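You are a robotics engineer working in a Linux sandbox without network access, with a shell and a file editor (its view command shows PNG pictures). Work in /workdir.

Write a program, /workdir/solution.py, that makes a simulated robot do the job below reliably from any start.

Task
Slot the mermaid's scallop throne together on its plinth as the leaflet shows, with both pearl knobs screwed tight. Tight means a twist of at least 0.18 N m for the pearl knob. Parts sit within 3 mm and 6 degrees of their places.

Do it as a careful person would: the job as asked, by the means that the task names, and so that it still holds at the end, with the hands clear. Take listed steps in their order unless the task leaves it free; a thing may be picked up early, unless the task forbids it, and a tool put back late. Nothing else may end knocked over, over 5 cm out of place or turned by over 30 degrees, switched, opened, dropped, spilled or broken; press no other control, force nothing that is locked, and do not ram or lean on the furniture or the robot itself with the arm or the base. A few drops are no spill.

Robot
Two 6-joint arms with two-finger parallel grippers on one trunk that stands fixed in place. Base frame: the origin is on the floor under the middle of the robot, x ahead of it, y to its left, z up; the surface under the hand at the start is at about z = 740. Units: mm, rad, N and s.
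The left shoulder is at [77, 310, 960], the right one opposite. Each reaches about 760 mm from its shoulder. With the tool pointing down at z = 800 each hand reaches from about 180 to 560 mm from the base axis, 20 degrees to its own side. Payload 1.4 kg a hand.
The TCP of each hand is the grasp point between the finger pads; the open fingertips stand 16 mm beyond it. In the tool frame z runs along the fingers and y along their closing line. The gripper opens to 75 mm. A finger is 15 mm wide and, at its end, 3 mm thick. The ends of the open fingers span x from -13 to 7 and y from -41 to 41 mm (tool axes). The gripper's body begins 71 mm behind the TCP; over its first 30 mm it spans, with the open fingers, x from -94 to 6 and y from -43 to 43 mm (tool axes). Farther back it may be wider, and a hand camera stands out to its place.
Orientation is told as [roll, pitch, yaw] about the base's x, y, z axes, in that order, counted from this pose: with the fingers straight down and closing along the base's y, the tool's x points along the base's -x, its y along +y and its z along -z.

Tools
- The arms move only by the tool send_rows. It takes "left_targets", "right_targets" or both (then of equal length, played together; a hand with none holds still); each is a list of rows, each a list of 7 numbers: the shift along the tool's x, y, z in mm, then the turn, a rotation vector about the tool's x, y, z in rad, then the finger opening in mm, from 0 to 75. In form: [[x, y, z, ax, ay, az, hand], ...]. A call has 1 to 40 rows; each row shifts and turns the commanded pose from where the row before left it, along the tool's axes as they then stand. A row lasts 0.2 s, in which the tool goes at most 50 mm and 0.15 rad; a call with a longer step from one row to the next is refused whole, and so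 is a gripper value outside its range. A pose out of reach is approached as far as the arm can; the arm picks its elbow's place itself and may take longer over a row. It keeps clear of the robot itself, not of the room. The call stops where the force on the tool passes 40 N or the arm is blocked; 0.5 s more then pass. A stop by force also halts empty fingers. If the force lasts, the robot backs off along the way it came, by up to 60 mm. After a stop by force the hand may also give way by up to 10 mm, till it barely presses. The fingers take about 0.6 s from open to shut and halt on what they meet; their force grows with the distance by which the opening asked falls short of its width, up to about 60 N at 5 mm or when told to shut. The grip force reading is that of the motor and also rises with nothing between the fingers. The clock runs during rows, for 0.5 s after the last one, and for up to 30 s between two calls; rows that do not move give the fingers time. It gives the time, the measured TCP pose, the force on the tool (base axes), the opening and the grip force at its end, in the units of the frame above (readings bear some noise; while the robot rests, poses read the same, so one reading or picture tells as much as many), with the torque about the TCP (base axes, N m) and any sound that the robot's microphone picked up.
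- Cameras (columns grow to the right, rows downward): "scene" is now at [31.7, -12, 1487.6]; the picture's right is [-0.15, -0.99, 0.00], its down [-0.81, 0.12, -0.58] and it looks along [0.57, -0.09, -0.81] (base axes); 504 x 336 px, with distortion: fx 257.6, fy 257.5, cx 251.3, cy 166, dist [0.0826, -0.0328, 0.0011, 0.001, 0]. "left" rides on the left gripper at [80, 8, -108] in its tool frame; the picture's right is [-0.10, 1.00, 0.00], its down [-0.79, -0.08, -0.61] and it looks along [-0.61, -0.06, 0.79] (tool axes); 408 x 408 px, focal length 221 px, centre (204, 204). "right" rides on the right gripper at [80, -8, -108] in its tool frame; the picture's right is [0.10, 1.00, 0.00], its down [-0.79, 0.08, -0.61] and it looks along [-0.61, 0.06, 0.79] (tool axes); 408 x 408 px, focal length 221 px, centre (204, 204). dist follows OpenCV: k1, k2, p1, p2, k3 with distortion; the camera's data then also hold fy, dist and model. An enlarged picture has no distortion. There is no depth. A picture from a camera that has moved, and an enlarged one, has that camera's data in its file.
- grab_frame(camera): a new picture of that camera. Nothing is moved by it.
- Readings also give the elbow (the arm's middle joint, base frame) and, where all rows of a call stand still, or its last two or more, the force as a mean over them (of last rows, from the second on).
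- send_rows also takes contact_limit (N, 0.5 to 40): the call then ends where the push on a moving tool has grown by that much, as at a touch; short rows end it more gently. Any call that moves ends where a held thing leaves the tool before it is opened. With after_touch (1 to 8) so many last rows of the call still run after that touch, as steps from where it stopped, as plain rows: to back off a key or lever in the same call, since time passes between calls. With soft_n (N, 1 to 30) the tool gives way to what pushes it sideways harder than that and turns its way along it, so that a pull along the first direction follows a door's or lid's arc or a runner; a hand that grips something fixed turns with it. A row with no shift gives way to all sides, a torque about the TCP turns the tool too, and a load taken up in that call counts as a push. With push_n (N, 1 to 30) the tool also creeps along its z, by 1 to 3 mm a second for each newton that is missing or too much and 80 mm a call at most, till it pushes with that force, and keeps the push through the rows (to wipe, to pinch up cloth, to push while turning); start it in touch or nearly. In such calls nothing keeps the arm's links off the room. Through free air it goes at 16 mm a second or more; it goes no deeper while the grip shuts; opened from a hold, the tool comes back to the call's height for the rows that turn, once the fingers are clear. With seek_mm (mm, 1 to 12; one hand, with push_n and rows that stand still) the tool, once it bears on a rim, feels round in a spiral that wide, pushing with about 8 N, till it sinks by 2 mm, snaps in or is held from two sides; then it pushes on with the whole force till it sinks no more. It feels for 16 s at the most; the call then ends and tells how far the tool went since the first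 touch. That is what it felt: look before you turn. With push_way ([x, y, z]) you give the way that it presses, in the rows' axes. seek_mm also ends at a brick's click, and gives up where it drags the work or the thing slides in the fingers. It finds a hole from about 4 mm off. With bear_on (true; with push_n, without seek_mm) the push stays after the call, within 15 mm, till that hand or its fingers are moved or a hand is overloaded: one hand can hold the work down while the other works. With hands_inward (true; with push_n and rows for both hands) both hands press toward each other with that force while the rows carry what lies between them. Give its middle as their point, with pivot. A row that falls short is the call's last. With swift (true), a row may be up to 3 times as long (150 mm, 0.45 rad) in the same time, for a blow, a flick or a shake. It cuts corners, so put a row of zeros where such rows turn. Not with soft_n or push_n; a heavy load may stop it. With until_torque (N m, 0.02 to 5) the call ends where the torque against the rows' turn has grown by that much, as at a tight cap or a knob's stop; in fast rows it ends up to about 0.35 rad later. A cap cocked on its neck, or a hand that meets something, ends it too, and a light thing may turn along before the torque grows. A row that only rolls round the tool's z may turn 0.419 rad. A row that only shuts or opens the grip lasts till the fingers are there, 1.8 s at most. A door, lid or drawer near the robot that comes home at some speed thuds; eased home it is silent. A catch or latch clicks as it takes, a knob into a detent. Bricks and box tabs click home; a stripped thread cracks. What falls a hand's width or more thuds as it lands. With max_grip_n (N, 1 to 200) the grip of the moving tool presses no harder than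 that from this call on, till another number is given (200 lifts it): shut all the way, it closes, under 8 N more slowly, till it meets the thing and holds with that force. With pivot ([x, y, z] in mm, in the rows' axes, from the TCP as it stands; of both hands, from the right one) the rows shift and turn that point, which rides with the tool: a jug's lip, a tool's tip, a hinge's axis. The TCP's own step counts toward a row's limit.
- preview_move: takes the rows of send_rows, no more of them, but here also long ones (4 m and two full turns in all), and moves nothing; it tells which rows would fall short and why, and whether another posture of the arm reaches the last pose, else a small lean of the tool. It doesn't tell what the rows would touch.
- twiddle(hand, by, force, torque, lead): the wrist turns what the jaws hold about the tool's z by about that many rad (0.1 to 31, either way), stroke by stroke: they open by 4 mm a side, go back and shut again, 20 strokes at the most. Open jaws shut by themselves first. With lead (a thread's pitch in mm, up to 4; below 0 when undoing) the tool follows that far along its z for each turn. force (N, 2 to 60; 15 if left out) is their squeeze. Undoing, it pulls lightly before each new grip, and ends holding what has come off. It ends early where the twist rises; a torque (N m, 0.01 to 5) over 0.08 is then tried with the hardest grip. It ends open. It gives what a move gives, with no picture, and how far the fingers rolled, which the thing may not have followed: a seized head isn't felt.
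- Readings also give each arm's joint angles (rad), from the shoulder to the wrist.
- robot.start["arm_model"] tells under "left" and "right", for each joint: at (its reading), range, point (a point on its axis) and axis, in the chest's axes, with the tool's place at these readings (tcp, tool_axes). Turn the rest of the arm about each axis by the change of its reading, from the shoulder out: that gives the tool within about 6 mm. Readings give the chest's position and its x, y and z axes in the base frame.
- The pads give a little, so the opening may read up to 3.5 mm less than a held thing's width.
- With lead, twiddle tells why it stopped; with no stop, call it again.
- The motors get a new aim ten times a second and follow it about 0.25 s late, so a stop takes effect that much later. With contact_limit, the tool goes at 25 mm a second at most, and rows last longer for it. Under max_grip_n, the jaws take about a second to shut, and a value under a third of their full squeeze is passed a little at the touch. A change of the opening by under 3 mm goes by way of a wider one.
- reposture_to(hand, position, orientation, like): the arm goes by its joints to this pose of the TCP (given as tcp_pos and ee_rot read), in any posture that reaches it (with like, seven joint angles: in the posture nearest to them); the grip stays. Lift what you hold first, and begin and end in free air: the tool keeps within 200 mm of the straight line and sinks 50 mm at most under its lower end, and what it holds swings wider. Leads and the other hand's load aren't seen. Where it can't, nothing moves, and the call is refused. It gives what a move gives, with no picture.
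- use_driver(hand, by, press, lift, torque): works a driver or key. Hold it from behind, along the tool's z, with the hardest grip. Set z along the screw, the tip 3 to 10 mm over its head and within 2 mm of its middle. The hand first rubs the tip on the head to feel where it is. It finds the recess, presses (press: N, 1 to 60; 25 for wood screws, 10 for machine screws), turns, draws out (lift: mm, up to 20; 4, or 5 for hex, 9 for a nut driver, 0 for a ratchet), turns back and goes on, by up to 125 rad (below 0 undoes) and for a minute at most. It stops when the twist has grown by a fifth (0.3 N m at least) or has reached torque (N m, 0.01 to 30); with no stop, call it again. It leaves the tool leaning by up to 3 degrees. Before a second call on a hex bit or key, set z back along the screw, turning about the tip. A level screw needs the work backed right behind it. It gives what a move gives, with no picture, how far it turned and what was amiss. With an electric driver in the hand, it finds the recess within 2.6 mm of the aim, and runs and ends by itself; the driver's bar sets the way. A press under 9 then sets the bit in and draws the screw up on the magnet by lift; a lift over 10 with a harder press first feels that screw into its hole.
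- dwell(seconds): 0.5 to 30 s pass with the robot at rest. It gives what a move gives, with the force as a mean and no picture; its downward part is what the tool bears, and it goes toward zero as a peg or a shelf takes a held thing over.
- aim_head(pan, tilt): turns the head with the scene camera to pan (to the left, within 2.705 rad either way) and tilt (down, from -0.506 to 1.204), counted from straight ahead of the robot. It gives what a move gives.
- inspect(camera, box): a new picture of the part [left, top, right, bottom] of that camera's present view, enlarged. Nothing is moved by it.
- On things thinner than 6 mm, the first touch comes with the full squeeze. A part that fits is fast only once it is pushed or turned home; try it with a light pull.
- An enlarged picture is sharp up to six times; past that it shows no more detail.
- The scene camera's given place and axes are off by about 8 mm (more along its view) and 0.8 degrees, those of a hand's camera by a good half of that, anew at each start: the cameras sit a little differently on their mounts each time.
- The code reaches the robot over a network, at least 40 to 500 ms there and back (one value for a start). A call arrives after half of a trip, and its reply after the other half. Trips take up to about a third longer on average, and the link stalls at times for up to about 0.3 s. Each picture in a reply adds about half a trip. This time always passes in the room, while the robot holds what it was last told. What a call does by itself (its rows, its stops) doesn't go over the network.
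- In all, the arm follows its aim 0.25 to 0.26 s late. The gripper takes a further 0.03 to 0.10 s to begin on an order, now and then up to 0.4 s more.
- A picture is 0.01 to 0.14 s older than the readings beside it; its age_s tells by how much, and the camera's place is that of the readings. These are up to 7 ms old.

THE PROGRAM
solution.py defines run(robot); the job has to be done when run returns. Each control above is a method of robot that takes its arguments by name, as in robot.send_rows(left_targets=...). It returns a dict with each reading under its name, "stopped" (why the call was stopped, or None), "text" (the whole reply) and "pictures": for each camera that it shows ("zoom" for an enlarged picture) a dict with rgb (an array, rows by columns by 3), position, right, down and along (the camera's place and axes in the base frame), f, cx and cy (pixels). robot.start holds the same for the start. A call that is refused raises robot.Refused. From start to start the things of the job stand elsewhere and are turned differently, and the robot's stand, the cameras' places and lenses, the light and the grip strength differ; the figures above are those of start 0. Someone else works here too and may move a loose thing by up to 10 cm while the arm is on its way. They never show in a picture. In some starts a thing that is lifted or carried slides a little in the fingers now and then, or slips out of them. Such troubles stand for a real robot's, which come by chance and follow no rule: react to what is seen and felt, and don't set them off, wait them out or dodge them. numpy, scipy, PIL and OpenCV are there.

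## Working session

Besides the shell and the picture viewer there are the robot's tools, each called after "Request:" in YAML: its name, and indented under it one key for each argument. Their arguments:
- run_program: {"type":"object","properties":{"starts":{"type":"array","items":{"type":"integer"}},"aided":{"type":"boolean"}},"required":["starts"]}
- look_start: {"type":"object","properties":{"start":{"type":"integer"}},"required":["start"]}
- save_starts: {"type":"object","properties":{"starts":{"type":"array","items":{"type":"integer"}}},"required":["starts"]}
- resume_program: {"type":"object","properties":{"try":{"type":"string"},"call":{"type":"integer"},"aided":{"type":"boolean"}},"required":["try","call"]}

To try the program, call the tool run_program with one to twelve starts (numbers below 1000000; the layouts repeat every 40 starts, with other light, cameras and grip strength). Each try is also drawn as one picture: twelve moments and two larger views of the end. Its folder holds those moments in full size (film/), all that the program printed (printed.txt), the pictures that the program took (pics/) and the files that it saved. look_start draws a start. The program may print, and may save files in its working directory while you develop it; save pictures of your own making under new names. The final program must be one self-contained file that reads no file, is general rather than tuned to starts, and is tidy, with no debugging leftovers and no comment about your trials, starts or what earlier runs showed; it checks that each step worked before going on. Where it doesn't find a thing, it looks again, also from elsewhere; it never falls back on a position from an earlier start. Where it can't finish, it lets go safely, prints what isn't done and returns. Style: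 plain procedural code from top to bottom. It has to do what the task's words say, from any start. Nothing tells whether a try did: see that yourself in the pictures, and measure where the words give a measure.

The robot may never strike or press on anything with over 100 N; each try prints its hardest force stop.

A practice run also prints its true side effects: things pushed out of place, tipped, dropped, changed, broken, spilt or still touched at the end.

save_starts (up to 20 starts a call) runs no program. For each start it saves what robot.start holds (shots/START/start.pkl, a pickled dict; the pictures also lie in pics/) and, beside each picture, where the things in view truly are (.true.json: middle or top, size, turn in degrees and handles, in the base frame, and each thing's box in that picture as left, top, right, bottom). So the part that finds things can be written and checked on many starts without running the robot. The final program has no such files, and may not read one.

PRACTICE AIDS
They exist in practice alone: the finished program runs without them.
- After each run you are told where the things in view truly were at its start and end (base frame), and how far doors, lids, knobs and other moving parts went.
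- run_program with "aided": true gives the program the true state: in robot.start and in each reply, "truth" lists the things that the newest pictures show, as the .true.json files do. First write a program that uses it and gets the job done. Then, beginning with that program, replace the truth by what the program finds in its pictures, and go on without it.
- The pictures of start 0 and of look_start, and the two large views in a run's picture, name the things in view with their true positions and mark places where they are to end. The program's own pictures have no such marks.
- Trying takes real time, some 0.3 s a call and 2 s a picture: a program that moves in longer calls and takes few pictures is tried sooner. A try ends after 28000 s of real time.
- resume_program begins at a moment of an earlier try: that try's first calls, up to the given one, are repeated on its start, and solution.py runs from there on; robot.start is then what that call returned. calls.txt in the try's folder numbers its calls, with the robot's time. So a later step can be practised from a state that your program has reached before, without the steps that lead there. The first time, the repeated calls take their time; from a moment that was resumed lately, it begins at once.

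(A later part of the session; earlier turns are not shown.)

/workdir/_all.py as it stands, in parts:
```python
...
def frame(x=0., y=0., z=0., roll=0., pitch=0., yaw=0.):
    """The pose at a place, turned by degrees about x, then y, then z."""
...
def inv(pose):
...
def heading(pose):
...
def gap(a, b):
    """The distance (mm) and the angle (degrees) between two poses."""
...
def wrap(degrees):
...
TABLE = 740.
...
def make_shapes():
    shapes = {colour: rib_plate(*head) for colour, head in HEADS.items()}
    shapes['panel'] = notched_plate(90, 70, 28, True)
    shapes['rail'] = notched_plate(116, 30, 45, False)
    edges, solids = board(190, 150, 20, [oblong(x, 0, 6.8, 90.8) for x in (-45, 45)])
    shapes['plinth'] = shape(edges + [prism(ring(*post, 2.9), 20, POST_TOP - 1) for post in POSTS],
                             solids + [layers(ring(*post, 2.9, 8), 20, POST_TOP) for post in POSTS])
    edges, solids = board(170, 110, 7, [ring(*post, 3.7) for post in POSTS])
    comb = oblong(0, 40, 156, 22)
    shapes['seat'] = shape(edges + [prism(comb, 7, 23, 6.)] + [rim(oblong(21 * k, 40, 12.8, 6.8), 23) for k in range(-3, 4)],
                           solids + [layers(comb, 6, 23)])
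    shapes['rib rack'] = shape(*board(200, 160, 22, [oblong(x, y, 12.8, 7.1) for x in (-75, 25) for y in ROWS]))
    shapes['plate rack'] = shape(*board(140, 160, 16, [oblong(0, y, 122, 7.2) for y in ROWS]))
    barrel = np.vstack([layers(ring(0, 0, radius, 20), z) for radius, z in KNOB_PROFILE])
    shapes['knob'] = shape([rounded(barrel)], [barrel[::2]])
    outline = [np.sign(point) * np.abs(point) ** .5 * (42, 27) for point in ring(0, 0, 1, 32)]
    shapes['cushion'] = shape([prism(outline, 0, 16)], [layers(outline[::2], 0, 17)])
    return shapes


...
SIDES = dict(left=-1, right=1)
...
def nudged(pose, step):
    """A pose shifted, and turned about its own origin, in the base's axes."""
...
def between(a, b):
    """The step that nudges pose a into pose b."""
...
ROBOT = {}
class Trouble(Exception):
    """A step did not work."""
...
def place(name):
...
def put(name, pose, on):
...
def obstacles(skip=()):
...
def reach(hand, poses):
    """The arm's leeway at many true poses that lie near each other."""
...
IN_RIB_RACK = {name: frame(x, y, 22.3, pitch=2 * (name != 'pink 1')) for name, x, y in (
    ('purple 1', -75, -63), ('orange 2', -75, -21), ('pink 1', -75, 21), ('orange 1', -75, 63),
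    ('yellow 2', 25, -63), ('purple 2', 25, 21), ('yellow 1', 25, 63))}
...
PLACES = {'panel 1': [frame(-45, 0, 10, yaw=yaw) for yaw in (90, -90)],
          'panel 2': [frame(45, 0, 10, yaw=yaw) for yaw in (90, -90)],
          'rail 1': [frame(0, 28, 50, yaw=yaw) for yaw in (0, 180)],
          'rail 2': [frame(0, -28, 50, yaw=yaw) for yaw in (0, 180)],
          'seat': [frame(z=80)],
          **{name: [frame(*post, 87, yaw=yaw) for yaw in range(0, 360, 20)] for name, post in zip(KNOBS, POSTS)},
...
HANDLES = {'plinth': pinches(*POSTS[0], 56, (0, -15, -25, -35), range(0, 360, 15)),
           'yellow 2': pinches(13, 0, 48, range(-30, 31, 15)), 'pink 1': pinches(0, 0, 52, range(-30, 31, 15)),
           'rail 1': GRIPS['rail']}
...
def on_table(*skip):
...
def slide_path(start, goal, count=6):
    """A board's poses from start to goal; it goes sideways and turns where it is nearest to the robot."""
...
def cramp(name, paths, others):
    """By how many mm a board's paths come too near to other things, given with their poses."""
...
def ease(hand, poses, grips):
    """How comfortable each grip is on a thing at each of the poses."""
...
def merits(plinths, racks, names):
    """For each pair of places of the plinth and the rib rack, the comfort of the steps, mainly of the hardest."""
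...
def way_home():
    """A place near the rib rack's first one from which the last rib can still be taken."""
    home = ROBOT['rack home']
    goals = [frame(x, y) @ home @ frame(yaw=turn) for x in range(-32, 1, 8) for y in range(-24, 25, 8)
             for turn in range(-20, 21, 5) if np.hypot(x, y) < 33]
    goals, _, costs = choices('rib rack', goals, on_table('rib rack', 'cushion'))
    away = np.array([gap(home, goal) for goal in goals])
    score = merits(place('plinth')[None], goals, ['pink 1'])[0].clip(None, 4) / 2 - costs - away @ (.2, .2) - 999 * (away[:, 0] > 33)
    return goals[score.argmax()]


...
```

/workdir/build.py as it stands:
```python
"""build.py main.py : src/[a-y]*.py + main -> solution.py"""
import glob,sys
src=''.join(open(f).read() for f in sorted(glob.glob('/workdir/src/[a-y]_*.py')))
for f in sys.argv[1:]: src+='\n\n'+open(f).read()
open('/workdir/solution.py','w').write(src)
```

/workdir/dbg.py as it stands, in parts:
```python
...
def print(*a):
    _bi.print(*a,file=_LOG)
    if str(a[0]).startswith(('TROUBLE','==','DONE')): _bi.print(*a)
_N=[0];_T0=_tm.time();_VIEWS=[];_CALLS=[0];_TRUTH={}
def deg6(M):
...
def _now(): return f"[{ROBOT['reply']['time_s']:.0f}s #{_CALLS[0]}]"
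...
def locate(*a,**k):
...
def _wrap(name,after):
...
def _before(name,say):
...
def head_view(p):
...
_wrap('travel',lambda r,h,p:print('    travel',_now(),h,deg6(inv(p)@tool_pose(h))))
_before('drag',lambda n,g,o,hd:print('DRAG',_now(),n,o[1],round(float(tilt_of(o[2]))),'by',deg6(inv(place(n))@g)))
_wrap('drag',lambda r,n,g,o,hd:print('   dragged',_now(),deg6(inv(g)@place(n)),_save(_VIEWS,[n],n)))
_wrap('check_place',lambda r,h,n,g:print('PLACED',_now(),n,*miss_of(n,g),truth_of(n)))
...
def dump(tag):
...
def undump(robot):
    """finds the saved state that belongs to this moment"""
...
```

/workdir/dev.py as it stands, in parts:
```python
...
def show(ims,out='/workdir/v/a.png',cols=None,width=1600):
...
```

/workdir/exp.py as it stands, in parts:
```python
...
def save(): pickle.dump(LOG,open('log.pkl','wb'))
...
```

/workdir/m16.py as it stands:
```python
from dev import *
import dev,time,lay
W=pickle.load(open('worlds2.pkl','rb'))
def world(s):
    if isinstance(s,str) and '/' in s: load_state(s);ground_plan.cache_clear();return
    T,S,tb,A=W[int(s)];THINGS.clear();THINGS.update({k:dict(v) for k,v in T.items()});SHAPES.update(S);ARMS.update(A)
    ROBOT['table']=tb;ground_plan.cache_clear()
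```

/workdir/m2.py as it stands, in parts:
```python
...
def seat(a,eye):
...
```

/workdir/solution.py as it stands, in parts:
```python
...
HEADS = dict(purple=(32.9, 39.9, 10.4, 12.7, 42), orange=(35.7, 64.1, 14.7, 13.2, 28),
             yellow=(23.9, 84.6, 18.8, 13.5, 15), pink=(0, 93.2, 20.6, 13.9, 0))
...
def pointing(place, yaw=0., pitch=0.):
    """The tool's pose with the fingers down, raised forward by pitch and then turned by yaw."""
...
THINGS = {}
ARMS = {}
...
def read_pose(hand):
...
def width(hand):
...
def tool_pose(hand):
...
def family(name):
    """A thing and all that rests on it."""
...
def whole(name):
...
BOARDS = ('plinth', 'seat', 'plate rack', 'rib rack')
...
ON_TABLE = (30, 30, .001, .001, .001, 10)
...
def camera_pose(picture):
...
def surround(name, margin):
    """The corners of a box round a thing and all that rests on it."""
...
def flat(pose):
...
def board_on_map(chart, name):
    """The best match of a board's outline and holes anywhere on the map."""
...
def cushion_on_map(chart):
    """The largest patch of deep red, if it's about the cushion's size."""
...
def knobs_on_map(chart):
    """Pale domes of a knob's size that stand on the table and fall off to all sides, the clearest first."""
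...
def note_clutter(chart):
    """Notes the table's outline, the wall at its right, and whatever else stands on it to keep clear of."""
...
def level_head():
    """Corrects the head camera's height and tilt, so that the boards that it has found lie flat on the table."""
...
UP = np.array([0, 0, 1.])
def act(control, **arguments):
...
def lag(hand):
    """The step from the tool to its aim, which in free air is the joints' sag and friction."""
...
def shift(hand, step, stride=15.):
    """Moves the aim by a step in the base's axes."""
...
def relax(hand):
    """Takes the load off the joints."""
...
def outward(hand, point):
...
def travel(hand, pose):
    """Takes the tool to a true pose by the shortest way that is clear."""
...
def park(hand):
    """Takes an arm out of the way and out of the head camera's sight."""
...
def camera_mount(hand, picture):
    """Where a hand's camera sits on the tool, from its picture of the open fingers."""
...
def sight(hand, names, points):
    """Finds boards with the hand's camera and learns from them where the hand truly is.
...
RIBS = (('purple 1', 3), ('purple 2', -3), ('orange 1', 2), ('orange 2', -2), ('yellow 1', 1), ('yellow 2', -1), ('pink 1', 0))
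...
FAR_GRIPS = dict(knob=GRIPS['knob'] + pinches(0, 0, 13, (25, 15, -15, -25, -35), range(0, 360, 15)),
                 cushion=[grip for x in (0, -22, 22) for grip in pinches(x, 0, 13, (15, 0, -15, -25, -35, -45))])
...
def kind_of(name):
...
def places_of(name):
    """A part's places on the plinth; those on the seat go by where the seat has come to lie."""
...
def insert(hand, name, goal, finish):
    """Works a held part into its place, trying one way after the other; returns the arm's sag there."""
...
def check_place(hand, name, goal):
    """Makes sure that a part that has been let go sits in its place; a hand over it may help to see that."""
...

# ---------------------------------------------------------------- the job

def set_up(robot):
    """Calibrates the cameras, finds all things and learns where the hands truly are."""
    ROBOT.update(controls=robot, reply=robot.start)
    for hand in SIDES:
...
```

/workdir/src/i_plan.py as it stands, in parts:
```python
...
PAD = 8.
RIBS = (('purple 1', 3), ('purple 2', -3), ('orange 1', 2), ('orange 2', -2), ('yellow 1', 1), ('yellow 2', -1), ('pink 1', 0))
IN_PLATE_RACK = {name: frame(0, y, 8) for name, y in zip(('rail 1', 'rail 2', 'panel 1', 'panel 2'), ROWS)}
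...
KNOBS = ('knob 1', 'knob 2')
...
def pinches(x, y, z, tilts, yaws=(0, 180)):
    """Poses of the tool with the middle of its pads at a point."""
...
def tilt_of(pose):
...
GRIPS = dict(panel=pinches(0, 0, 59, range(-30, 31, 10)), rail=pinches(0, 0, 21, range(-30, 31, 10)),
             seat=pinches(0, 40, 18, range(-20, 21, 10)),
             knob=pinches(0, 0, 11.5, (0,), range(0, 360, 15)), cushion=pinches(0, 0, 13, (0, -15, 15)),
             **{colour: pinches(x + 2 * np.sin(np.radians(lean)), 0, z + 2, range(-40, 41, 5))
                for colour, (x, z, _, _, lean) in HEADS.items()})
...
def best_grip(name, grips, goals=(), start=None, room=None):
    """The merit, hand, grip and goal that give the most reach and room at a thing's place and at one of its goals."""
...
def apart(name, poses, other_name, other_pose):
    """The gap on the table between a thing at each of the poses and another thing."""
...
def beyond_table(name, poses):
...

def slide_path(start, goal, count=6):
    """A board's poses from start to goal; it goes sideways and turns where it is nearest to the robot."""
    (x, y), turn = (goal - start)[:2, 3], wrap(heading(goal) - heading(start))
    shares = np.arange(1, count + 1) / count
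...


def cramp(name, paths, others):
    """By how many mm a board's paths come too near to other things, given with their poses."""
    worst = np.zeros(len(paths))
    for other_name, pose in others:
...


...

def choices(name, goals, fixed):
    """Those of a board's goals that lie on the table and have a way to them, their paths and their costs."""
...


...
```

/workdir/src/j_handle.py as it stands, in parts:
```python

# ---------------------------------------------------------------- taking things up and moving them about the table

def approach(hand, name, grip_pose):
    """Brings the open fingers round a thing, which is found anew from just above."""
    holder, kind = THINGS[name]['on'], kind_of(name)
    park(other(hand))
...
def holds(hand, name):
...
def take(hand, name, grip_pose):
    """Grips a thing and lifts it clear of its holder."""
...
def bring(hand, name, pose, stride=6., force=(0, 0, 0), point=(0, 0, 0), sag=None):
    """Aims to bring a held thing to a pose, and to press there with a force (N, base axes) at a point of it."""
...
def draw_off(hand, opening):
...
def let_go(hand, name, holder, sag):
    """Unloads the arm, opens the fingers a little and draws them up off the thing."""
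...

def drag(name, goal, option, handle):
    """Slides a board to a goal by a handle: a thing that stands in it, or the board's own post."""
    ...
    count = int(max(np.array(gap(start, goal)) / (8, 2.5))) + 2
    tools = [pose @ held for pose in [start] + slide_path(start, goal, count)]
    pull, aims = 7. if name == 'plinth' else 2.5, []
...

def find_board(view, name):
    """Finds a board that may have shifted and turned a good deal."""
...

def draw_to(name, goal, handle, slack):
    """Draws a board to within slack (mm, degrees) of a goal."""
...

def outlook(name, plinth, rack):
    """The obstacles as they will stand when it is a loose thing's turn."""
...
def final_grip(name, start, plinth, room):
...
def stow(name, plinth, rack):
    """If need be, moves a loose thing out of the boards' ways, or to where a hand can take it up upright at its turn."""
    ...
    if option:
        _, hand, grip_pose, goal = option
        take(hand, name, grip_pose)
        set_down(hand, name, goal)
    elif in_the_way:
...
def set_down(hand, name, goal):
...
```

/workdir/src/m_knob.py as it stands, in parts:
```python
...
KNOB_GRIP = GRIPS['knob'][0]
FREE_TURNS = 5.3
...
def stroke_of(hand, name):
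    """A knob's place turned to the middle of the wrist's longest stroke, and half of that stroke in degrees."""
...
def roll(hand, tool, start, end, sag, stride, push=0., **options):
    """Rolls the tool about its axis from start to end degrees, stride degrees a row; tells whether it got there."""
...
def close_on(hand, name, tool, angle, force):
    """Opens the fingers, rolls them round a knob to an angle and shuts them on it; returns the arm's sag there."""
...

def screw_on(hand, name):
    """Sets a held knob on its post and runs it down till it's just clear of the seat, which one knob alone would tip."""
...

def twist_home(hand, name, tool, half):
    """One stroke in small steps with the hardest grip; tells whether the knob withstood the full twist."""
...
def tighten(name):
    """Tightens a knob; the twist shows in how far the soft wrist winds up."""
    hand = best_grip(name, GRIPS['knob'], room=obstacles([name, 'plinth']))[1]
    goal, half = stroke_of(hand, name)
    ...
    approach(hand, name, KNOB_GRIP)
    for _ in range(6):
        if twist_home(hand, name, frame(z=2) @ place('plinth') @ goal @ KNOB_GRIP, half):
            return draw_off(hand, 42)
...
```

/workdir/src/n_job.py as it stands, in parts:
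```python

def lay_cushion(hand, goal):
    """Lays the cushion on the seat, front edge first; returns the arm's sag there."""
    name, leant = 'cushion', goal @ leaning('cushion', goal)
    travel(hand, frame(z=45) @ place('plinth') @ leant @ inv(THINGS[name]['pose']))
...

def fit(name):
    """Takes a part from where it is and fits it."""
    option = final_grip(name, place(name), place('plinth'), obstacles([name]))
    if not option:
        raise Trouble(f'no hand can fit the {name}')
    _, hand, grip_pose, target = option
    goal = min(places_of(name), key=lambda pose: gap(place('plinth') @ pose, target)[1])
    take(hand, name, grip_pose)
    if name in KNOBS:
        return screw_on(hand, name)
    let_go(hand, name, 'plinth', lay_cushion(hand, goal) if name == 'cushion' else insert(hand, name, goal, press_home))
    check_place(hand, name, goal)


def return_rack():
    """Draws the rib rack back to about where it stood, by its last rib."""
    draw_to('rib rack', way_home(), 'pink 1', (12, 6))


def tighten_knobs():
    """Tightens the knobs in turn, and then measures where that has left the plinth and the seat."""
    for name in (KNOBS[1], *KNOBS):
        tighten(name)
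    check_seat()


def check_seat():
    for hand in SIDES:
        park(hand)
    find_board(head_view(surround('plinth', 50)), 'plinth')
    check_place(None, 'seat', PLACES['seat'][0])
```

```bash
cd /workdir; cat > m25.py <<'E'
from m16 import *
world(2);home=ROBOT['rack home']=place('rib rack');P=frame(422,-24,740,yaw=-10);R=frame(-150,45)@home
put('plinth',P,None);put('rib rack',R,None)
for n in PLACES:
    if n not in('pink 1','cushion'): put(n,P@PLACES[n][0],'plinth')
put('cushion',frame(560,-200,740),None)
for x,y in((-32,0),(-38,0),(-32,20),(-24,24),(-32,-20)):
  for t in(-20,0,10,20,25):
    g=frame(x,y)@home@frame(yaw=t)
    path=np.array([slide_path(R,g)])
    print(x,y,t,'merit',round((merits(P[None],g[None],['pink 1'])[0,0]+40)/2),'handle',round(ease('left',[frame(z=20)@g@IN_RIB_RACK['pink 1']],HANDLES['pink 1']).max()),[(n,round(c)) for n in on_table('rib rack') for c in cramp('rib rack',path,[(n,place(n))]) if c>0])
E
python3 m25.py | head -30
```

```text
-32 0 -20 merit -35 handle -14 [('plinth', 35)]
-32 0 0 merit -30 handle -18 [('plinth', 22)]
-32 0 10 merit -13 handle 8 [('plinth', 34)]
-32 0 20 merit 21 handle 31 [('plinth', 42)]
-32 0 25 merit 29 handle 32 [('plinth', 45)]
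-38 0 -20 merit -30 handle -8 [('plinth', 36)]
-38 0 0 merit -25 handle -12 [('plinth', 23)]
-38 0 10 merit -7 handle 14 [('plinth', 34)]
-38 0 20 merit 25 handle 32 [('plinth', 43)]
-38 0 25 merit 32 handle 32 [('plinth', 46)]
-32 20 -20 merit -27 handle -4 [('plinth', 20)]
-32 20 0 merit -27 handle -15 [('plinth', 5)]
-32 20 10 merit -13 handle 7 [('plinth', 15)]
-32 20 20 merit 19 handle 35 [('plinth', 24)]
-32 20 25 merit 29 handle 32 [('plinth', 27)]
-24 24 -20 merit -33 handle -9 [('plinth', 16)]
-24 24 0 merit -33 handle -22 [('plinth', 2)]
-24 24 10 merit -20 handle -1 [('plinth', 11)]
-24 24 20 merit 11 handle 32 [('plinth', 19)]
-24 24 25 merit 25 handle 32 [('plinth', 22)]
-32 -20 -20 merit -44 handle -24 [('plinth', 49)]
-32 -20 0 merit -33 handle -20 [('plinth', 40)]
-32 -20 10 merit -13 handle 8 [('plinth', 52)]
-32 -20 20 merit 22 handle 27 [('plinth', 60)]
-32 -20 25 merit 29 handle 32 [('plinth', 63)]
```

```bash
cd /workdir; python3 - <<'E'
p='src/i_plan.py';s=open(p).read()
old=s[s.index('def slide_path('):s.index('def cramp(')]
s=s.replace(old,'''def slide_path(start, goal, count=6, bend=1):
    """A board's poses from start to goal; it goes sideways and turns near the robot (bend 1) or far from it (-1)."""
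    (x, y), turn = (goal - start)[:2, 3], wrap(heading(goal) - heading(start))
    shares = np.arange(1, count + 1) / count
    early, late = 1 - (1 - shares) ** 1.45, shares ** 1.45
    ahead, aside = (early, late) if x * bend < 0 else (late, early)
    return [frame(x * a, y * b) @ start @ frame(yaw=turn * b) for a, b in zip(ahead, aside)]


''')
old=s[s.index('def choices('):]
s=s.replace(old,'''def choices(name, goals, fixed, bend=1):
    """Those of a board's goals that lie on the table and have a way to them, their paths and their costs."""
    start = place(name)
    goals = np.array([start, *goals])
    goals = goals[beyond_table(name, goals) < max(30, beyond_table(name, start) + 1)]
    paths = np.array([slide_path(start, goal, bend=bend) for goal in goals])
    costs = 2 * cramp(name, paths, [(other_name, place(other_name)) for other_name in fixed])
    costs += np.minimum(2 * cramp(name, paths, [('cushion', place('cushion'))]), 12)
    costs[0] = -4
    costs += .15 * beyond_table(name, goals).clip(0) + np.array([gap(start, goal) for goal in goals]) @ (.03, .1)
    return goals[costs < 35], paths[costs < 35], costs[costs < 35]


def homes():
    """Places of the rib rack that count as its first one."""
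    return np.array([frame(x, y) @ ROBOT['rack home'] @ frame(yaw=turn) for x in range(-36, 1, 12)
                     for y in range(-24, 37, 12) for turn in range(-24, 25, 8) if np.hypot(x, y) < 39])


def home_costs(racks):
    """How far from home each place of the rib rack is, and how awkward it is to take the last rib there."""
    away = np.array([gap(ROBOT['rack home'], rack) for rack in racks])
    last = frame(z=20) @ racks @ IN_RIB_RACK['pink 1']
    easy = np.max([ease(hand, last, GRIPS['pink']).max(1) for hand in SIDES], 0)
    return 25 - easy.clip(None, 25) + away @ (.2, .2) + 999 * (away > (40, 25)).any(1)


def plan_places():
    """Where to draw the rib rack and then the plinth, so that the arms reach all that they have to."""
    x, y, yaw = *place('rib rack')[:2, 3], heading(place('rib rack'))
    fixed = on_table('rib rack', 'plinth', 'cushion', *KNOBS)
    racks, _, rack_costs = choices('rib rack', [frame(x - near, y + left, TABLE, yaw=yaw + turn) for near in range(15, 196, 15)
                                                for left in range(-150, 76, 15) for turn in range(-24, 37, 12)], fixed + ['plinth'])
    plinths, paths, costs = choices('plinth', [frame(x, y, TABLE, yaw=yaw) for x in range(290, 480, 12)
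                                               for y in range(-240, 60, 12) for yaw in range(-110, -9, 10)], fixed)
    costs += np.min([cost + 2 * (20 - apart('plinth', plinths, 'rib rack', home)).clip(0)
                     for home, cost in zip(homes(), home_costs(homes()))], 0)
    score = merits(plinths, racks, PLACES) - costs[:, None] - rack_costs
    best = -np.inf, None, None
    for k in np.argsort(-score.max(0)):
        better = np.nonzero(score[:, k] > best[0])[0]
        if len(better):
            total = score[better, k] - 2 * cramp('plinth', paths[better], [('rib rack', racks[k])])
            best = max(best, (total.max(), plinths[better[total.argmax()]], racks[k]), key=lambda plan: plan[0])
    return best[1:]


def way_home():
    """A place near the rib rack's first one from which the last rib can still be taken, and the bend of the way to it."""
    options = []
    for bend in (1, -1):
        goals, _, costs = choices('rib rack', homes(), on_table('rib rack', 'cushion'), bend)
        costs += home_costs(goals) - merits(place('plinth')[None], goals, ['pink 1'])[0].clip(None, 0) / 2
        options.append((costs.min(), goals[costs.argmin()], bend))
    return min(options, key=lambda option: option[0])[1:]


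def nearer_plate_rack():
    """Where the plate rack should stand: where it does, or a little nearer if its last panel is hard to reach."""
    goals = [frame(x, y) @ place('plate rack') @ frame(yaw=turn) for x in (-24, -36) for y in (-12, 0, 12) for turn in (-10, 0, 10)]
    goals, _, costs = choices('plate rack', goals, on_table('plate rack', 'cushion'))
    easy = ease('right', frame(z=20) @ goals @ IN_PLATE_RACK['panel 2'], pinches(0, 0, 59, (-10, 0, 10))).max(1)
    return goals[(easy.clip(None, 20) - costs).argmax()]
''')
open(p,'w').write(s)

p='src/j_handle.py';s=open(p).read()
s=s.replace("def drag(name, goal, option, handle):","def drag(name, goal, option, handle, bend):").replace("slide_path(start, goal, count)]","slide_path(start, goal, count, bend)]")
old=s[s.index('def draw_to('):s.index('def outlook(')]
s=s.replace(old,'''def draw_to(name, goal, handle, slack=(9, 5), bend=1):
    """Draws a board to within slack (mm, degrees) of a goal; each pull makes up for the play that the last one showed."""
    target = goal
    for _ in range(3):
        if (np.array(gap(place(name), goal)) < slack).all():
            return
        option = best_grip(handle, HANDLES[handle], [target @ inv(place(name)) @ place(handle)], room=obstacles([handle]))
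        if not option:
            raise Trouble(f'no hand can draw the {name}')
        drag(name, target, option, handle, bend)
        target = nudged(goal, between(place(name), target).clip(-PLAY, PLAY))
    if (np.array(gap(place(name), goal)) > 2 * np.array(slack)).any():
        raise Trouble(f'the {name} does not follow')


''')
s=s.replace("# ---------------------------------------------------------------- taking things up and moving them about the table\n","# ---------------------------------------------------------------- taking things up and moving them about the table\n\nPLAY = np.array([8, 8, 0, 0, 0, .12])\n\n")
open(p,'w').write(s)
s=open('dbg.py').read()
s=s.replace("lambda n,g,o,hd:","lambda n,g,o,hd,b:").replace("lambda r,n,g,o,hd:","lambda r,n,g,o,hd,b:")
open('dbg.py','w').write(s)
E
cat > m17.py <<'E'
from m16 import *
import dev
def fake_take(hand,name,g): print('   take',hand,name,round(float(tilt_of(g))),end='')
def fake_down(hand,name,goal): print(' ->',goal[:2,3],round(heading(goal)));put(name,goal,None)
dev.take=fake_take;dev.set_down=fake_down
import sys
for s in sys.argv[1:]:
    world(s);t=time.time();ROBOT['rack home']=home=place('rib rack')
    g=nearer_plate_rack()
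    if gap(g,place('plate rack'))[0]>1: print('   plate rack',(g-place('plate rack'))[:2,3],gap(g,place('plate rack')));put('plate rack',g,None)
    P,R=plan_places();print(s,P[:2,3],round(heading(P)),R[:2,3]-home[:2,3],round(heading(R)-heading(home)))
    def st():
      for n in KNOBS+('cushion',):
        try: stow(n,P,R)
        except Trouble as e: print('  !!',e)
    st()
    for n,g,h in(('rib rack',R,'yellow 2'),('plinth',P,'plinth')):
        o=best_grip(h,HANDLES[h],[g@inv(place(n))@place(h)],room=obstacles([h]));print('   drag',n,o and (round(o[0]),o[1],round(float(tilt_of(o[2])))));put(n,g,None)
    print('   dragged');st();out=[]
    for n in PLACES:
        if n=='pink 1': g,b=way_home();print('   home',np.round(gap(home,g)),b,(best_grip(n,HANDLES[n],[g@IN_RIB_RACK[n]]) or [0,0])[:2]);put('rib rack',g,None)
        o=final_grip(n,place(n),P,obstacles([n]))
        if not o or o[0]<18: out.append((n,)+((round(o[0]),o[1][0],round(float(tilt_of(o[2])))) if o else ('NONE',)))
        put(n,P@PLACES[n][0],'plinth')
    print('  ',' '.join(','.join(map(str,o)) for o in out),round(time.time()-t))
E
cat > dry.sh <<'E'
(python3 m17.py 0 1 2 3 4 5 6 7 8 9 > p1.txt 2>&1 & python3 m17.py 10 11 12 13 14 15 16 17 18 19 > p2.txt 2>&1; wait); cat p1.txt p2.txt | grep -v "dragged\|drag.*(3[0-9]\|take\|home.*(3[0-9]\|^ *[0-9]*$" | cut -c1-200 | head -120
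E
sh dry.sh
```

```text
0 [410.   0.] -10 [-90.   0.] 0
1 [350.  24.] -10 [-75.  30.] 0
2 [422. -60.] -10 [-150.   15.] 0
   home [27. 24.] -1 (np.float64(27.55731400363874), 'left')
   orange 1,17,l,40 yellow 2,12,r,15 9
3 [290. -24.] -30 [0. 0.] 0
4 [386. -36.] -10 [-90.   0.] 0
5 [398. -24.] -10 [-105.    0.] 0
6 [338. -48.] -10 [-45.  15.] 0
7 [362.   0.] -10 [-60.  15.] 0
8 [ 338. -180.] -90 [-60.   0.] -24
   home [38. 24.] -1 (np.float64(23.83123504322089), 'left')
   cushion,14,r,15 18
   plate rack [-24. -12.] (np.float64(26.832815729997492), np.float64(0.0))
9 [350.  12.] -10 [-75.  30.] 0
10 [302.  48.] -20 [0. 0.] 0
11 [362. -12.] -10 [-120.    0.] 0
12 [374.  36.] -10 [-45.  30.] 0
   plate rack [-24.   0.] (np.float64(23.99999999999999), np.float64(0.0))
13 [386.  24.] -20 [-60.  15.] 0
14 [398. -36.] -10 [-90.   0.] 0
15 [398. -36.] -10 [-120.   15.] 12
   pink 1,15,l,30 13
16 [314.  24.] -40 [0. 0.] 0
17 [290.  12.] -60 [0. 0.] 0
18 [ 338. -120.] -70 [-60.   0.] -24
19 [410. -12.] -20 [-90.  30.] 0
```

```bash
cd /workdir; cat > src/l_start.py <<'E'


# ---------------------------------------------------------------- finding out where things are

def find_boards(chart):
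    """Finds the boards that stand on the table, unless they are still where they were."""
    for name in BOARDS:
        if THINGS[name]['on'] is None:
            pose, shares, _ = locate([chart], whole(name), place(name), ON_TABLE, [[]])
            if shares[0] < .6:
                pose, shares, _ = max((pose, shares, None), board_on_map(chart, name), key=lambda fit: fit[1][0])
            if shares[0] < .35:
                raise Trouble(f'the {name} is not found')
            put(name, pose, None)


def find_loose(chart):
    """Finds the cushion and the knobs that have yet to be fitted; returns those that the map doesn't show."""
    knobs, missing = knobs_on_map(chart), []
    for name in ('cushion', *KNOBS):
        if name not in THINGS or THINGS[name]['on'] is None:
            pose = cushion_on_map(chart) if name == 'cushion' else knobs.pop(0) if knobs else None
            if pose is None:
                missing.append(name)
            else:
                THINGS[name] = dict(kind=name.split()[0], on=None, pose=pose)
    return missing


def set_up(robot):
    """Calibrates the cameras, finds all things and learns where the hands truly are."""
    ROBOT.update(controls=robot, reply=robot.start)
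    for hand in SIDES:
        picture = robot.start['pictures'][hand]
        ARMS[hand] = dict(aim=read_pose(hand), opening=75, sightings=[], mount=camera_mount(hand, picture)[0], lens=picture)
    for hand in SIDES:
        park(hand)
    act('aim_head', pan=-.15, tilt=1.)
    ROBOT['lens'] = robot.grab_frame(camera='scene')['pictures']['scene']
    ROBOT['head'] = camera_pose(ROBOT['lens'])
    for name in BOARDS:
        THINGS[name] = dict(kind=name, on=None, pose=np.eye(4))
    for holder, parts in (('plate rack', IN_PLATE_RACK), ('rib rack', IN_RIB_RACK)):
        THINGS.update({name: dict(kind=name[:-2], on=holder, pose=pose) for name, pose in parts.items()})
    chart = table_map()
    for name in BOARDS:
        put(name, board_on_map(chart, name)[0], None)
    chart['pose'] = level_head() @ chart['pose']
    ROBOT['rack home'] = place('rib rack')
    if find_loose(chart):
        raise Trouble('something is not found')
    note_clutter(chart)
    for hand, name in (('right', 'plinth'), ('left', 'rib rack')):
        middle = place(name)[:3, 3]
        way = outward(hand, middle)
        travel(hand, pointing(middle - 90 * way + 200 * UP, np.degrees(np.arctan2(way[1], way[0])), 20))
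        if not sight(hand, [name], surround(name, 40))[1]:
            raise Trouble(f'the {hand} camera does not find the {name}')
        park(hand)


def back_off(hand):
    """Takes a hand up from its work, with what it holds; a thing that it has lost counts as lying under it."""
    relax(hand)
    for name in family(hand)[1:]:
        if holds(hand, name):
            return shift(hand, (0, 0, 40), 6)
        put(name, flat(place(name)), None)
    if tool_pose(hand)[2, 3] < 1000:
        draw_off(hand, np.clip(width(hand) + 12, 20, 75))
    park(hand)


def look_again():
    """Clears the view and finds all things on the table anew."""
    for hand in SIDES:
        back_off(hand)
    chart = table_map()
    find_boards(chart)
    for name in find_loose(chart):
        raise Trouble(f'the {name} is not found')
    for name in on_table():
        if kind_of(name) in (*HEADS, 'panel', 'rail'):
            raise Trouble(f'the {name} has been dropped')
E
python3 - <<'E'
p='src/m_knob.py';s=open(p).read()
old=s[s.index('def screw_on('):s.index('def twist_home')]
s=s.replace(old,'''def set_on(hand, name):
    """Sets a held knob on its post and starts its thread."""
    THINGS[name]['pose'][:3, :3] = inv(KNOB_GRIP)[:3, :3]
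    goal, half = stroke_of(hand, name)
    sag = insert(hand, name, goal, start_thread)
    bring(hand, name, place(name), sag=sag)
    put(name, frame(z=1) @ place('plinth') @ goal, 'plinth')
    THINGS[name]['to turn'] = FREE_TURNS * 360 - half


def come_to(name):
    """Brings a hand round a knob on its post; returns the hand, the middle of its stroke and half of that stroke."""
    there = [hand for hand in SIDES if gap(tool_pose(hand), place(name) @ KNOB_GRIP)[0] < 12]
    option = best_grip(name, GRIPS['knob'], room=obstacles([name, 'plinth']))
    if not (there or option):
        raise Trouble(f'no hand can turn the {name}')
    hand = there[0] if there else option[1]
    goal, half = stroke_of(hand, name)
    THINGS[name]['pose'] = goal
    if not there:
        approach(hand, name, KNOB_GRIP)
    return hand, goal, half


def run_down(name):
    """Turns a knob down till it's just clear of the seat, which one knob alone would tip."""
    hand, goal, half = come_to(name)
    tool, count = frame(z=2) @ place('plinth') @ goal @ KNOB_GRIP, int(np.ceil(THINGS[name]['to turn'] / half / 2))
    half = THINGS[name]['to turn'] / count / 2
    for _ in range(count):
        sag = close_on(hand, name, tool, -half, 10)
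        roll(hand, tool, -half, half, sag, 16, swift=True)
        THINGS[name]['to turn'] -= 2 * half
    draw_off(hand, 42)


''')
old=s[s.index("    hand = best_grip(name, GRIPS['knob'], room=obstacles([name, 'plinth']))[1]"):s.index("    for _ in range(6):\n        if twist_home")]
s=s.replace(old,"    hand, goal, half = come_to(name)\n")
open(p,'w').write(s)

p='src/n_job.py';s=open(p).read()
s=s[:s.index('def fit(name):')].replace("\n\ndef lay_cushion","\n\n# ---------------------------------------------------------------- the job\n\ndef lay_cushion")+'''def fit(name):
    """Takes a part from where it is and fits it."""
    if kind_of(name) in FAR_GRIPS and THINGS[name]['on'] is None:
        stow(name, place('plinth'), place('rib rack'))
    hand = THINGS[name]['on']
    if hand not in SIDES:
        option = final_grip(name, place(name), place('plinth'), obstacles([name]))
        if not option:
            raise Trouble(f'no hand can fit the {name}')
        _, hand, grip_pose, target = option
        THINGS[name]['goal'] = min(places_of(name), key=lambda pose: gap(place('plinth') @ pose, target)[1])
        take(hand, name, grip_pose)
    if name in KNOBS:
        return set_on(hand, name)
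    goal = THINGS[name]['goal']
    let_go(hand, name, 'plinth', lay_cushion(hand, goal) if name == 'cushion' else insert(hand, name, goal, press_home))
    check_place(hand, name, goal)


def arrange():
    """Draws the racks and the plinth to where the arms can work at them, and clears their ways first."""
    for name in ('cushion', *KNOBS):
        if THINGS[name]['on'] in SIDES:
            set_down(THINGS[name]['on'], name, THINGS[name]['spot'])
    draw_to('plate rack', nearer_plate_rack(), 'rail 1')
    plinth, rack = plan_places()
    for name in (*KNOBS, 'cushion'):
        stow(name, plinth, rack)
    draw_to('rib rack', rack, 'yellow 2')
    draw_to('plinth', plinth, 'plinth')
    stow('cushion', place('plinth'), place('rib rack'))


def return_rack():
    """Draws the rib rack back to about where it stood, by its last rib."""
    goal, bend = way_home()
    draw_to('rib rack', goal, 'pink 1', np.minimum((12, 8), (46, 28) - np.array(gap(ROBOT['rack home'], goal))), bend)


def check_seat():
    """Measures where the tightening has left the plinth and the seat."""
    for hand in SIDES:
        park(hand)
    find_board(head_view(surround('plinth', 50)), 'plinth')
    check_place(None, 'seat', PLACES['seat'][0])


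def check_throne():
    """Takes the hands away and makes sure that the parts on the seat are still in their places."""
    for hand in SIDES:
        park(hand)
    find_board(head_view(surround('plinth', 50)), 'plinth')


STEPS = [(arrange,), *[(fit, name) for name in ('panel 1', 'panel 2', 'rail 1', 'rail 2', 'seat')],
         *[(step, name) for name in KNOBS for step in (fit, run_down)], *[(tighten, name) for name in (KNOBS[1], *KNOBS)],
         (check_seat,), *[(fit, name) for name, _ in RIBS[:-1]], (return_rack,), (fit, 'pink 1'), (fit, 'cushion'),
         (check_throne,)]


def persist(step, *names):
    """Does a step; where it goes wrong, looks at the table again and has another go."""
    for attempt in range(4):
        try:
            if attempt:
                look_again()
            return step(*names)
        except (Trouble, ROBOT['controls'].Refused) as trouble:
            print(f'Trouble: {trouble}')
    raise Trouble('the attempts are used up')
'''
open(p,'w').write(s)
p='src/j_handle.py';s=open(p).read()
s=s.replace("""        _, hand, grip_pose, goal = option
        take(hand, name, grip_pose)
        set_down(hand, name, goal)""","""        _, hand, grip_pose, THINGS[name]['spot'] = option
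        take(hand, name, grip_pose)
        set_down(hand, name, THINGS[name]['spot'])""")
open(p,'w').write(s)
s=open('dbg.py').read()
s=s.replace("('TROUBLE','==','DONE')","('TROUBLE','== resumed','DONE','Trouble')")
s+='''
_before('look_again',lambda:(print('LOOK',_now()),dump(f'trouble{_CALLS[0]}')))
_tmap=table_map
def table_map(*a):
    c=_tmap(*a);_pk.dump({k:v for k,v in c.items() if isinstance(k,str)},open(f'chart{_CALLS[0]}.pkl','wb'));_Im.fromarray((c['image']*1.2).clip(0,255).astype(np.uint8)).save(f'chart{_CALLS[0]}.jpg');return c
_wrap('plan_places',lambda r:print('PLAN',r[0][:2,3],heading(r[0]),(r[1]-place('rib rack'))[:2,3],heading(r[1])))
_wrap('roll',lambda r,h,t,a,b,s,st,*x,**k:print('      roll',_CALLS[0],round(a,1),round(b,1),'wound',round(-np.degrees(lag(h)[5]),1),'at',deg6(inv(t)@tool_pose(h))[:3],width(h)))
'''
open('dbg.py','w').write(s)
E
cat > main1.py <<'E'
def run(robot):
    import traceback
    try:
        first=0
        if robot.start.get('time_s',1)>0: undump(robot);first=ROBOT['step']
        else: set_up(robot);ROBOT['step']=0;dump('setup')
        for k in range(first,len(STEPS)):
            ROBOT['step']=k;print('STEP',k,STEPS[k][0].__name__,*STEPS[k][1:]);persist(*STEPS[k]);ROBOT['step']=k+1;dump(f'{k+1:02d}')
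        print('DONE',_now())
    except Exception as e:
        print('TROUBLE',_now(),repr(e));print(traceback.format_exc());dump('trouble')
E
python3 build.py dbg.py main1.py; python3 -c "
import ast,sys
ast.parse(open('solution.py').read())"; python3 -m pyflakes solution.py 2>&1 | head
```

```text
python3.13: No module named pyflakes
```

Request:
run_program:
  starts: [0,3,10,13]

```text
start 0: the program ran to its end; ended at 347 s after 171 calls; force stops 0; side effects: none; picture: runs/030_start0/film.png
truly, at the start (base frame, mm): throne plinth middle [508.0, -123.0, 789.0], turned -102.0 degrees; teal side panel middle [441.0, -441.0, 783.0], turned -110.0 degrees; blue cross rail middle [362.0, -412.0, 763.0], turned -110.0 degrees; teal side panel middle [480.0, -456.0, 783.0], turned -110.0 degrees; blue cross rail middle [401.0, -427.0, 763.0], turned -110.0 degrees; throne seat middle [426.0, -270.0, 751.0], turned -26.0 degrees; pink shell rib middle [580.0, 255.0, 808.0], turned -99.0 degrees; yellow shell rib middle [603.0, 131.0, 803.0], turned -99.0 degrees; yellow shell rib middle [479.0, 151.0, 803.0], turned -99.0 degrees; orange shell rib middle [535.0, 240.0, 792.0], turned -99.0 degrees; orange shell rib middle [618.0, 227.0, 792.0], turned -99.0 degrees; purple shell rib middle [562.0, 138.0, 780.0], turned -99.0 degrees; purple shell rib middle [494.0, 250.0, 780.0], turned -99.0 degrees; red velvet cushion middle [592.0, 18.0, 749.0], turned -7.0 degrees; pearl knob middle [422.0, 21.0, 752.0], turned 107.0 degrees; pearl knob middle [319.0, -160.0, 752.0], turned 179.0 degrees
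truly, at the end (base frame, mm): throne plinth middle [395.0, -84.0, 789.0], turned -44.0 degrees; teal side panel middle [441.0, -441.0, 783.0], turned -110.0 degrees; blue cross rail middle [362.0, -412.0, 763.0], turned -110.0 degrees; teal side panel middle [480.0, -456.0, 783.0], turned -110.0 degrees; blue cross rail middle [401.0, -427.0, 763.0], turned -110.0 degrees; throne seat middle [424.0, -279.0, 751.0], turned -21.0 degrees; pink shell rib middle [487.0, 252.0, 808.0], turned -99.0 degrees; yellow shell rib middle [513.0, 128.0, 803.0], turned -99.0 degrees; yellow shell rib middle [385.0, 149.0, 803.0], turned -99.0 degrees; orange shell rib middle [445.0, 237.0, 792.0], turned -99.0 degrees; orange shell rib middle [528.0, 223.0, 792.0], turned -99.0 degrees; purple shell rib middle [471.0, 134.0, 780.0], turned -99.0 degrees; purple shell rib middle [405.0, 247.0, 780.0], turned -99.0 degrees; red velvet cushion middle [609.0, 85.0, 749.0], turned -5.0 degrees; pearl knob middle [283.0, -352.0, 752.0], turned 47.0 degrees; pearl knob middle [319.0, -160.0, 752.0], turned 179.0 degrees
Trouble: the plinth is not where it was
Trouble: the right camera does not find the plinth
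Trouble: the cushion is not where it was
Trouble: the right camera does not find the plinth
TROUBLE [346s #171] Trouble('the attempts are used up')

start 3: the program ran to its end; ended at 288 s after 134 calls; force stops 0; side effects: none; picture: runs/030_start3/film.png
truly, at the start (base frame, mm): throne plinth middle [395.0, -82.0, 789.0], turned -99.0 degrees; teal side panel middle [395.0, -403.0, 783.0], turned -91.0 degrees; blue cross rail middle [311.0, -402.0, 763.0], turned -91.0 degrees; teal side panel middle [437.0, -403.0, 783.0], turned -91.0 degrees; blue cross rail middle [353.0, -403.0, 763.0], turned -91.0 degrees; throne seat middle [368.0, -256.0, 751.0], turned -5.0 degrees; pink shell rib middle [486.0, 282.0, 808.0], turned -105.0 degrees; yellow shell rib middle [496.0, 157.0, 803.0], turned -105.0 degrees; yellow shell rib middle [374.0, 190.0, 803.0], turned -105.0 degrees; orange shell rib middle [440.0, 272.0, 792.0], turned -105.0 degrees; orange shell rib middle [521.0, 250.0, 792.0], turned -105.0 degrees; purple shell rib middle [455.0, 167.0, 780.0], turned -105.0 degrees; purple shell rib middle [400.0, 286.0, 780.0], turned -105.0 degrees; red velvet cushion middle [486.0, 53.0, 749.0], turned -7.0 degrees; pearl knob middle [221.0, -136.0, 752.0], turned 135.0 degrees; pearl knob middle [576.0, 116.0, 752.0], turned -105.0 degrees
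truly, at the end (base frame, mm): throne plinth middle [286.0, -26.0, 789.0], turned -62.0 degrees; teal side panel middle [395.0, -403.0, 783.0], turned -91.0 degrees; blue cross rail middle [311.0, -402.0, 763.0], turned -91.0 degrees; teal side panel middle [437.0, -403.0, 783.0], turned -91.0 degrees; blue cross rail middle [353.0, -403.0, 763.0], turned -91.0 degrees; throne seat middle [368.0, -256.0, 751.0], turned -5.0 degrees; pink shell rib middle [446.0, 290.0, 808.0], turned -108.0 degrees; yellow shell rib middle [452.0, 164.0, 803.0], turned -108.0 degrees; yellow shell rib middle [330.0, 204.0, 803.0], turned -108.0 degrees; orange shell rib middle [403.0, 282.0, 792.0], turned -108.0 degrees; orange shell rib middle [482.0, 256.0, 792.0], turned -108.0 degrees; purple shell rib middle [412.0, 177.0, 780.0], turned -108.0 degrees; purple shell rib middle [364.0, 298.0, 780.0], turned -108.0 degrees; red velvet cushion middle [486.0, 53.0, 749.0], turned -7.0 degrees; pearl knob middle [217.0, -139.0, 752.0], turned 134.0 degrees; pearl knob middle [576.0, 116.0, 752.0], turned -105.0 degrees
Trouble: the plinth is not where it was
Trouble: the plinth is not where it was
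Trouble: the plinth is not where it should be
Trouble: the plinth is not where it should be
TROUBLE [288s #134] Trouble('the attempts are used up')

start 10: the program ran to its end; ended at 386 s after 188 calls; force stops 0; side effects: none; picture: runs/030_start10/film.png
truly, at the start (base frame, mm): throne plinth middle [396.0, -95.0, 789.0], turned -89.0 degrees; teal side panel middle [451.0, -421.0, 783.0], turned -109.0 degrees; blue cross rail middle [371.0, -394.0, 763.0], turned -109.0 degrees; teal side panel middle [490.0, -435.0, 783.0], turned -109.0 degrees; blue cross rail middle [411.0, -408.0, 763.0], turned -109.0 degrees; throne seat middle [358.0, -261.0, 751.0], turned 1.0 degrees; pink shell rib middle [474.0, 290.0, 808.0], turned -99.0 degrees; yellow shell rib middle [497.0, 167.0, 803.0], turned -99.0 degrees; yellow shell rib middle [373.0, 187.0, 803.0], turned -99.0 degrees; orange shell rib middle [429.0, 275.0, 792.0], turned -99.0 degrees; purple shell rib middle [455.0, 173.0, 780.0], turned -99.0 degrees; purple shell rib middle [388.0, 285.0, 780.0], turned -99.0 degrees; red velvet cushion middle [486.0, 53.0, 749.0], turned -7.0 degrees; pearl knob middle [251.0, 0.0, 752.0], turned -21.0 degrees; pearl knob middle [305.0, 75.0, 752.0], turned -144.0 degrees; panel rack middle [431.0, -414.0, 748.0], turned -109.0 degrees
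truly, at the end (base frame, mm): throne plinth middle [306.0, -10.0, 789.0], turned -67.0 degrees; teal side panel middle [451.0, -421.0, 783.0], turned -109.0 degrees; blue cross rail middle [371.0, -394.0, 763.0], turned -109.0 degrees; teal side panel middle [490.0, -435.0, 783.0], turned -109.0 degrees; blue cross rail middle [411.0, -408.0, 763.0], turned -109.0 degrees; throne seat middle [358.0, -261.0, 751.0], turned 1.0 degrees; pink shell rib middle [474.0, 290.0, 808.0], turned -99.0 degrees; yellow shell rib middle [497.0, 167.0, 803.0], turned -99.0 degrees; yellow shell rib middle [373.0, 187.0, 803.0], turned -99.0 degrees; orange shell rib middle [429.0, 275.0, 792.0], turned -99.0 degrees; purple shell rib middle [455.0, 173.0, 780.0], turned -99.0 degrees; purple shell rib middle [388.0, 285.0, 780.0], turned -99.0 degrees; red velvet cushion middle [486.0, 53.0, 749.0], turned -7.0 degrees; pearl knob middle [300.0, 338.0, 752.0], turned 70.0 degrees; pearl knob middle [281.0, 259.0, 752.0], turned -89.0 degrees; rib rack middle [441.0, 219.0, 751.0], turned -99.0 degrees
Trouble: the knob 2 is not where it was
Trouble: the left camera does not find the plinth
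Trouble: the plinth does not follow
Trouble: the plinth does not follow
TROUBLE [385s #188] Trouble('the attempts are used up')

start 13: the program ran to its end; ended at 429 s after 223 calls; force stops 0; side effects: th side is still touched; picture: runs/030_start13/film.png
truly, at the start (base frame, mm): throne plinth middle [460.0, -87.0, 789.0], turned -103.0 degrees; teal side panel middle [520.0, -436.0, 783.0], turned -91.0 degrees; blue cross rail middle [436.0, -435.0, 763.0], turned -91.0 degrees; teal side panel middle [562.0, -437.0, 783.0], turned -91.0 degrees; blue cross rail middle [478.0, -435.0, 763.0], turned -91.0 degrees; throne seat middle [429.0, -249.0, 751.0], turned -23.0 degrees; pink shell rib middle [545.0, 290.0, 808.0], turned -99.0 degrees; yellow shell rib middle [568.0, 167.0, 803.0], turned -99.0 degrees; yellow shell rib middle [443.0, 187.0, 803.0], turned -99.0 degrees; orange shell rib middle [500.0, 275.0, 792.0], turned -99.0 degrees; orange shell rib middle [583.0, 262.0, 792.0], turned -99.0 degrees; purple shell rib middle [526.0, 173.0, 780.0], turned -99.0 degrees; purple shell rib middle [459.0, 285.0, 780.0], turned -99.0 degrees; red velvet cushion middle [327.0, 24.0, 749.0], turned 68.0 degrees; pearl knob middle [411.0, 79.0, 752.0], turned -133.0 degrees; pearl knob middle [339.0, 148.0, 752.0], turned 155.0 degrees
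truly, at the end (base frame, mm): throne plinth middle [339.0, -53.0, 789.0], turned -55.0 degrees; teal side panel middle [297.0, 15.0, 918.0], turned 80.0 degrees; blue cross rail middle [416.0, -435.0, 763.0], turned -91.0 degrees; teal side panel middle [543.0, -437.0, 783.0], turned -91.0 degrees; blue cross rail middle [458.0, -436.0, 763.0], turned -91.0 degrees; throne seat middle [429.0, -249.0, 751.0], turned -23.0 degrees; pink shell rib middle [491.0, 303.0, 808.0], turned -102.0 degrees; yellow shell rib middle [512.0, 178.0, 803.0], turned -102.0 degrees; yellow shell rib middle [387.0, 204.0, 803.0], turned -102.0 degrees; orange shell rib middle [449.0, 290.0, 792.0], turned -102.0 degrees; orange shell rib middle [531.0, 273.0, 792.0], turned -102.0 degrees; purple shell rib middle [471.0, 187.0, 780.0], turned -102.0 degrees; purple shell rib middle [409.0, 301.0, 780.0], turned -102.0 degrees; pearl knob middle [255.0, -286.0, 752.0], turned 138.0 degrees; pearl knob middle [276.0, -182.0, 752.0], turned 125.0 degrees; rib rack middle [459.0, 233.0, 751.0], turned -102.0 degrees
Trouble: the plinth is not where it was
Trouble: the panel 1 does not go in
Trouble: the cushion is not found
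Trouble: the seat is not found
Trouble: the cushion is not found
TROUBLE [428s #223] Trouble('the attempts are used up')
```

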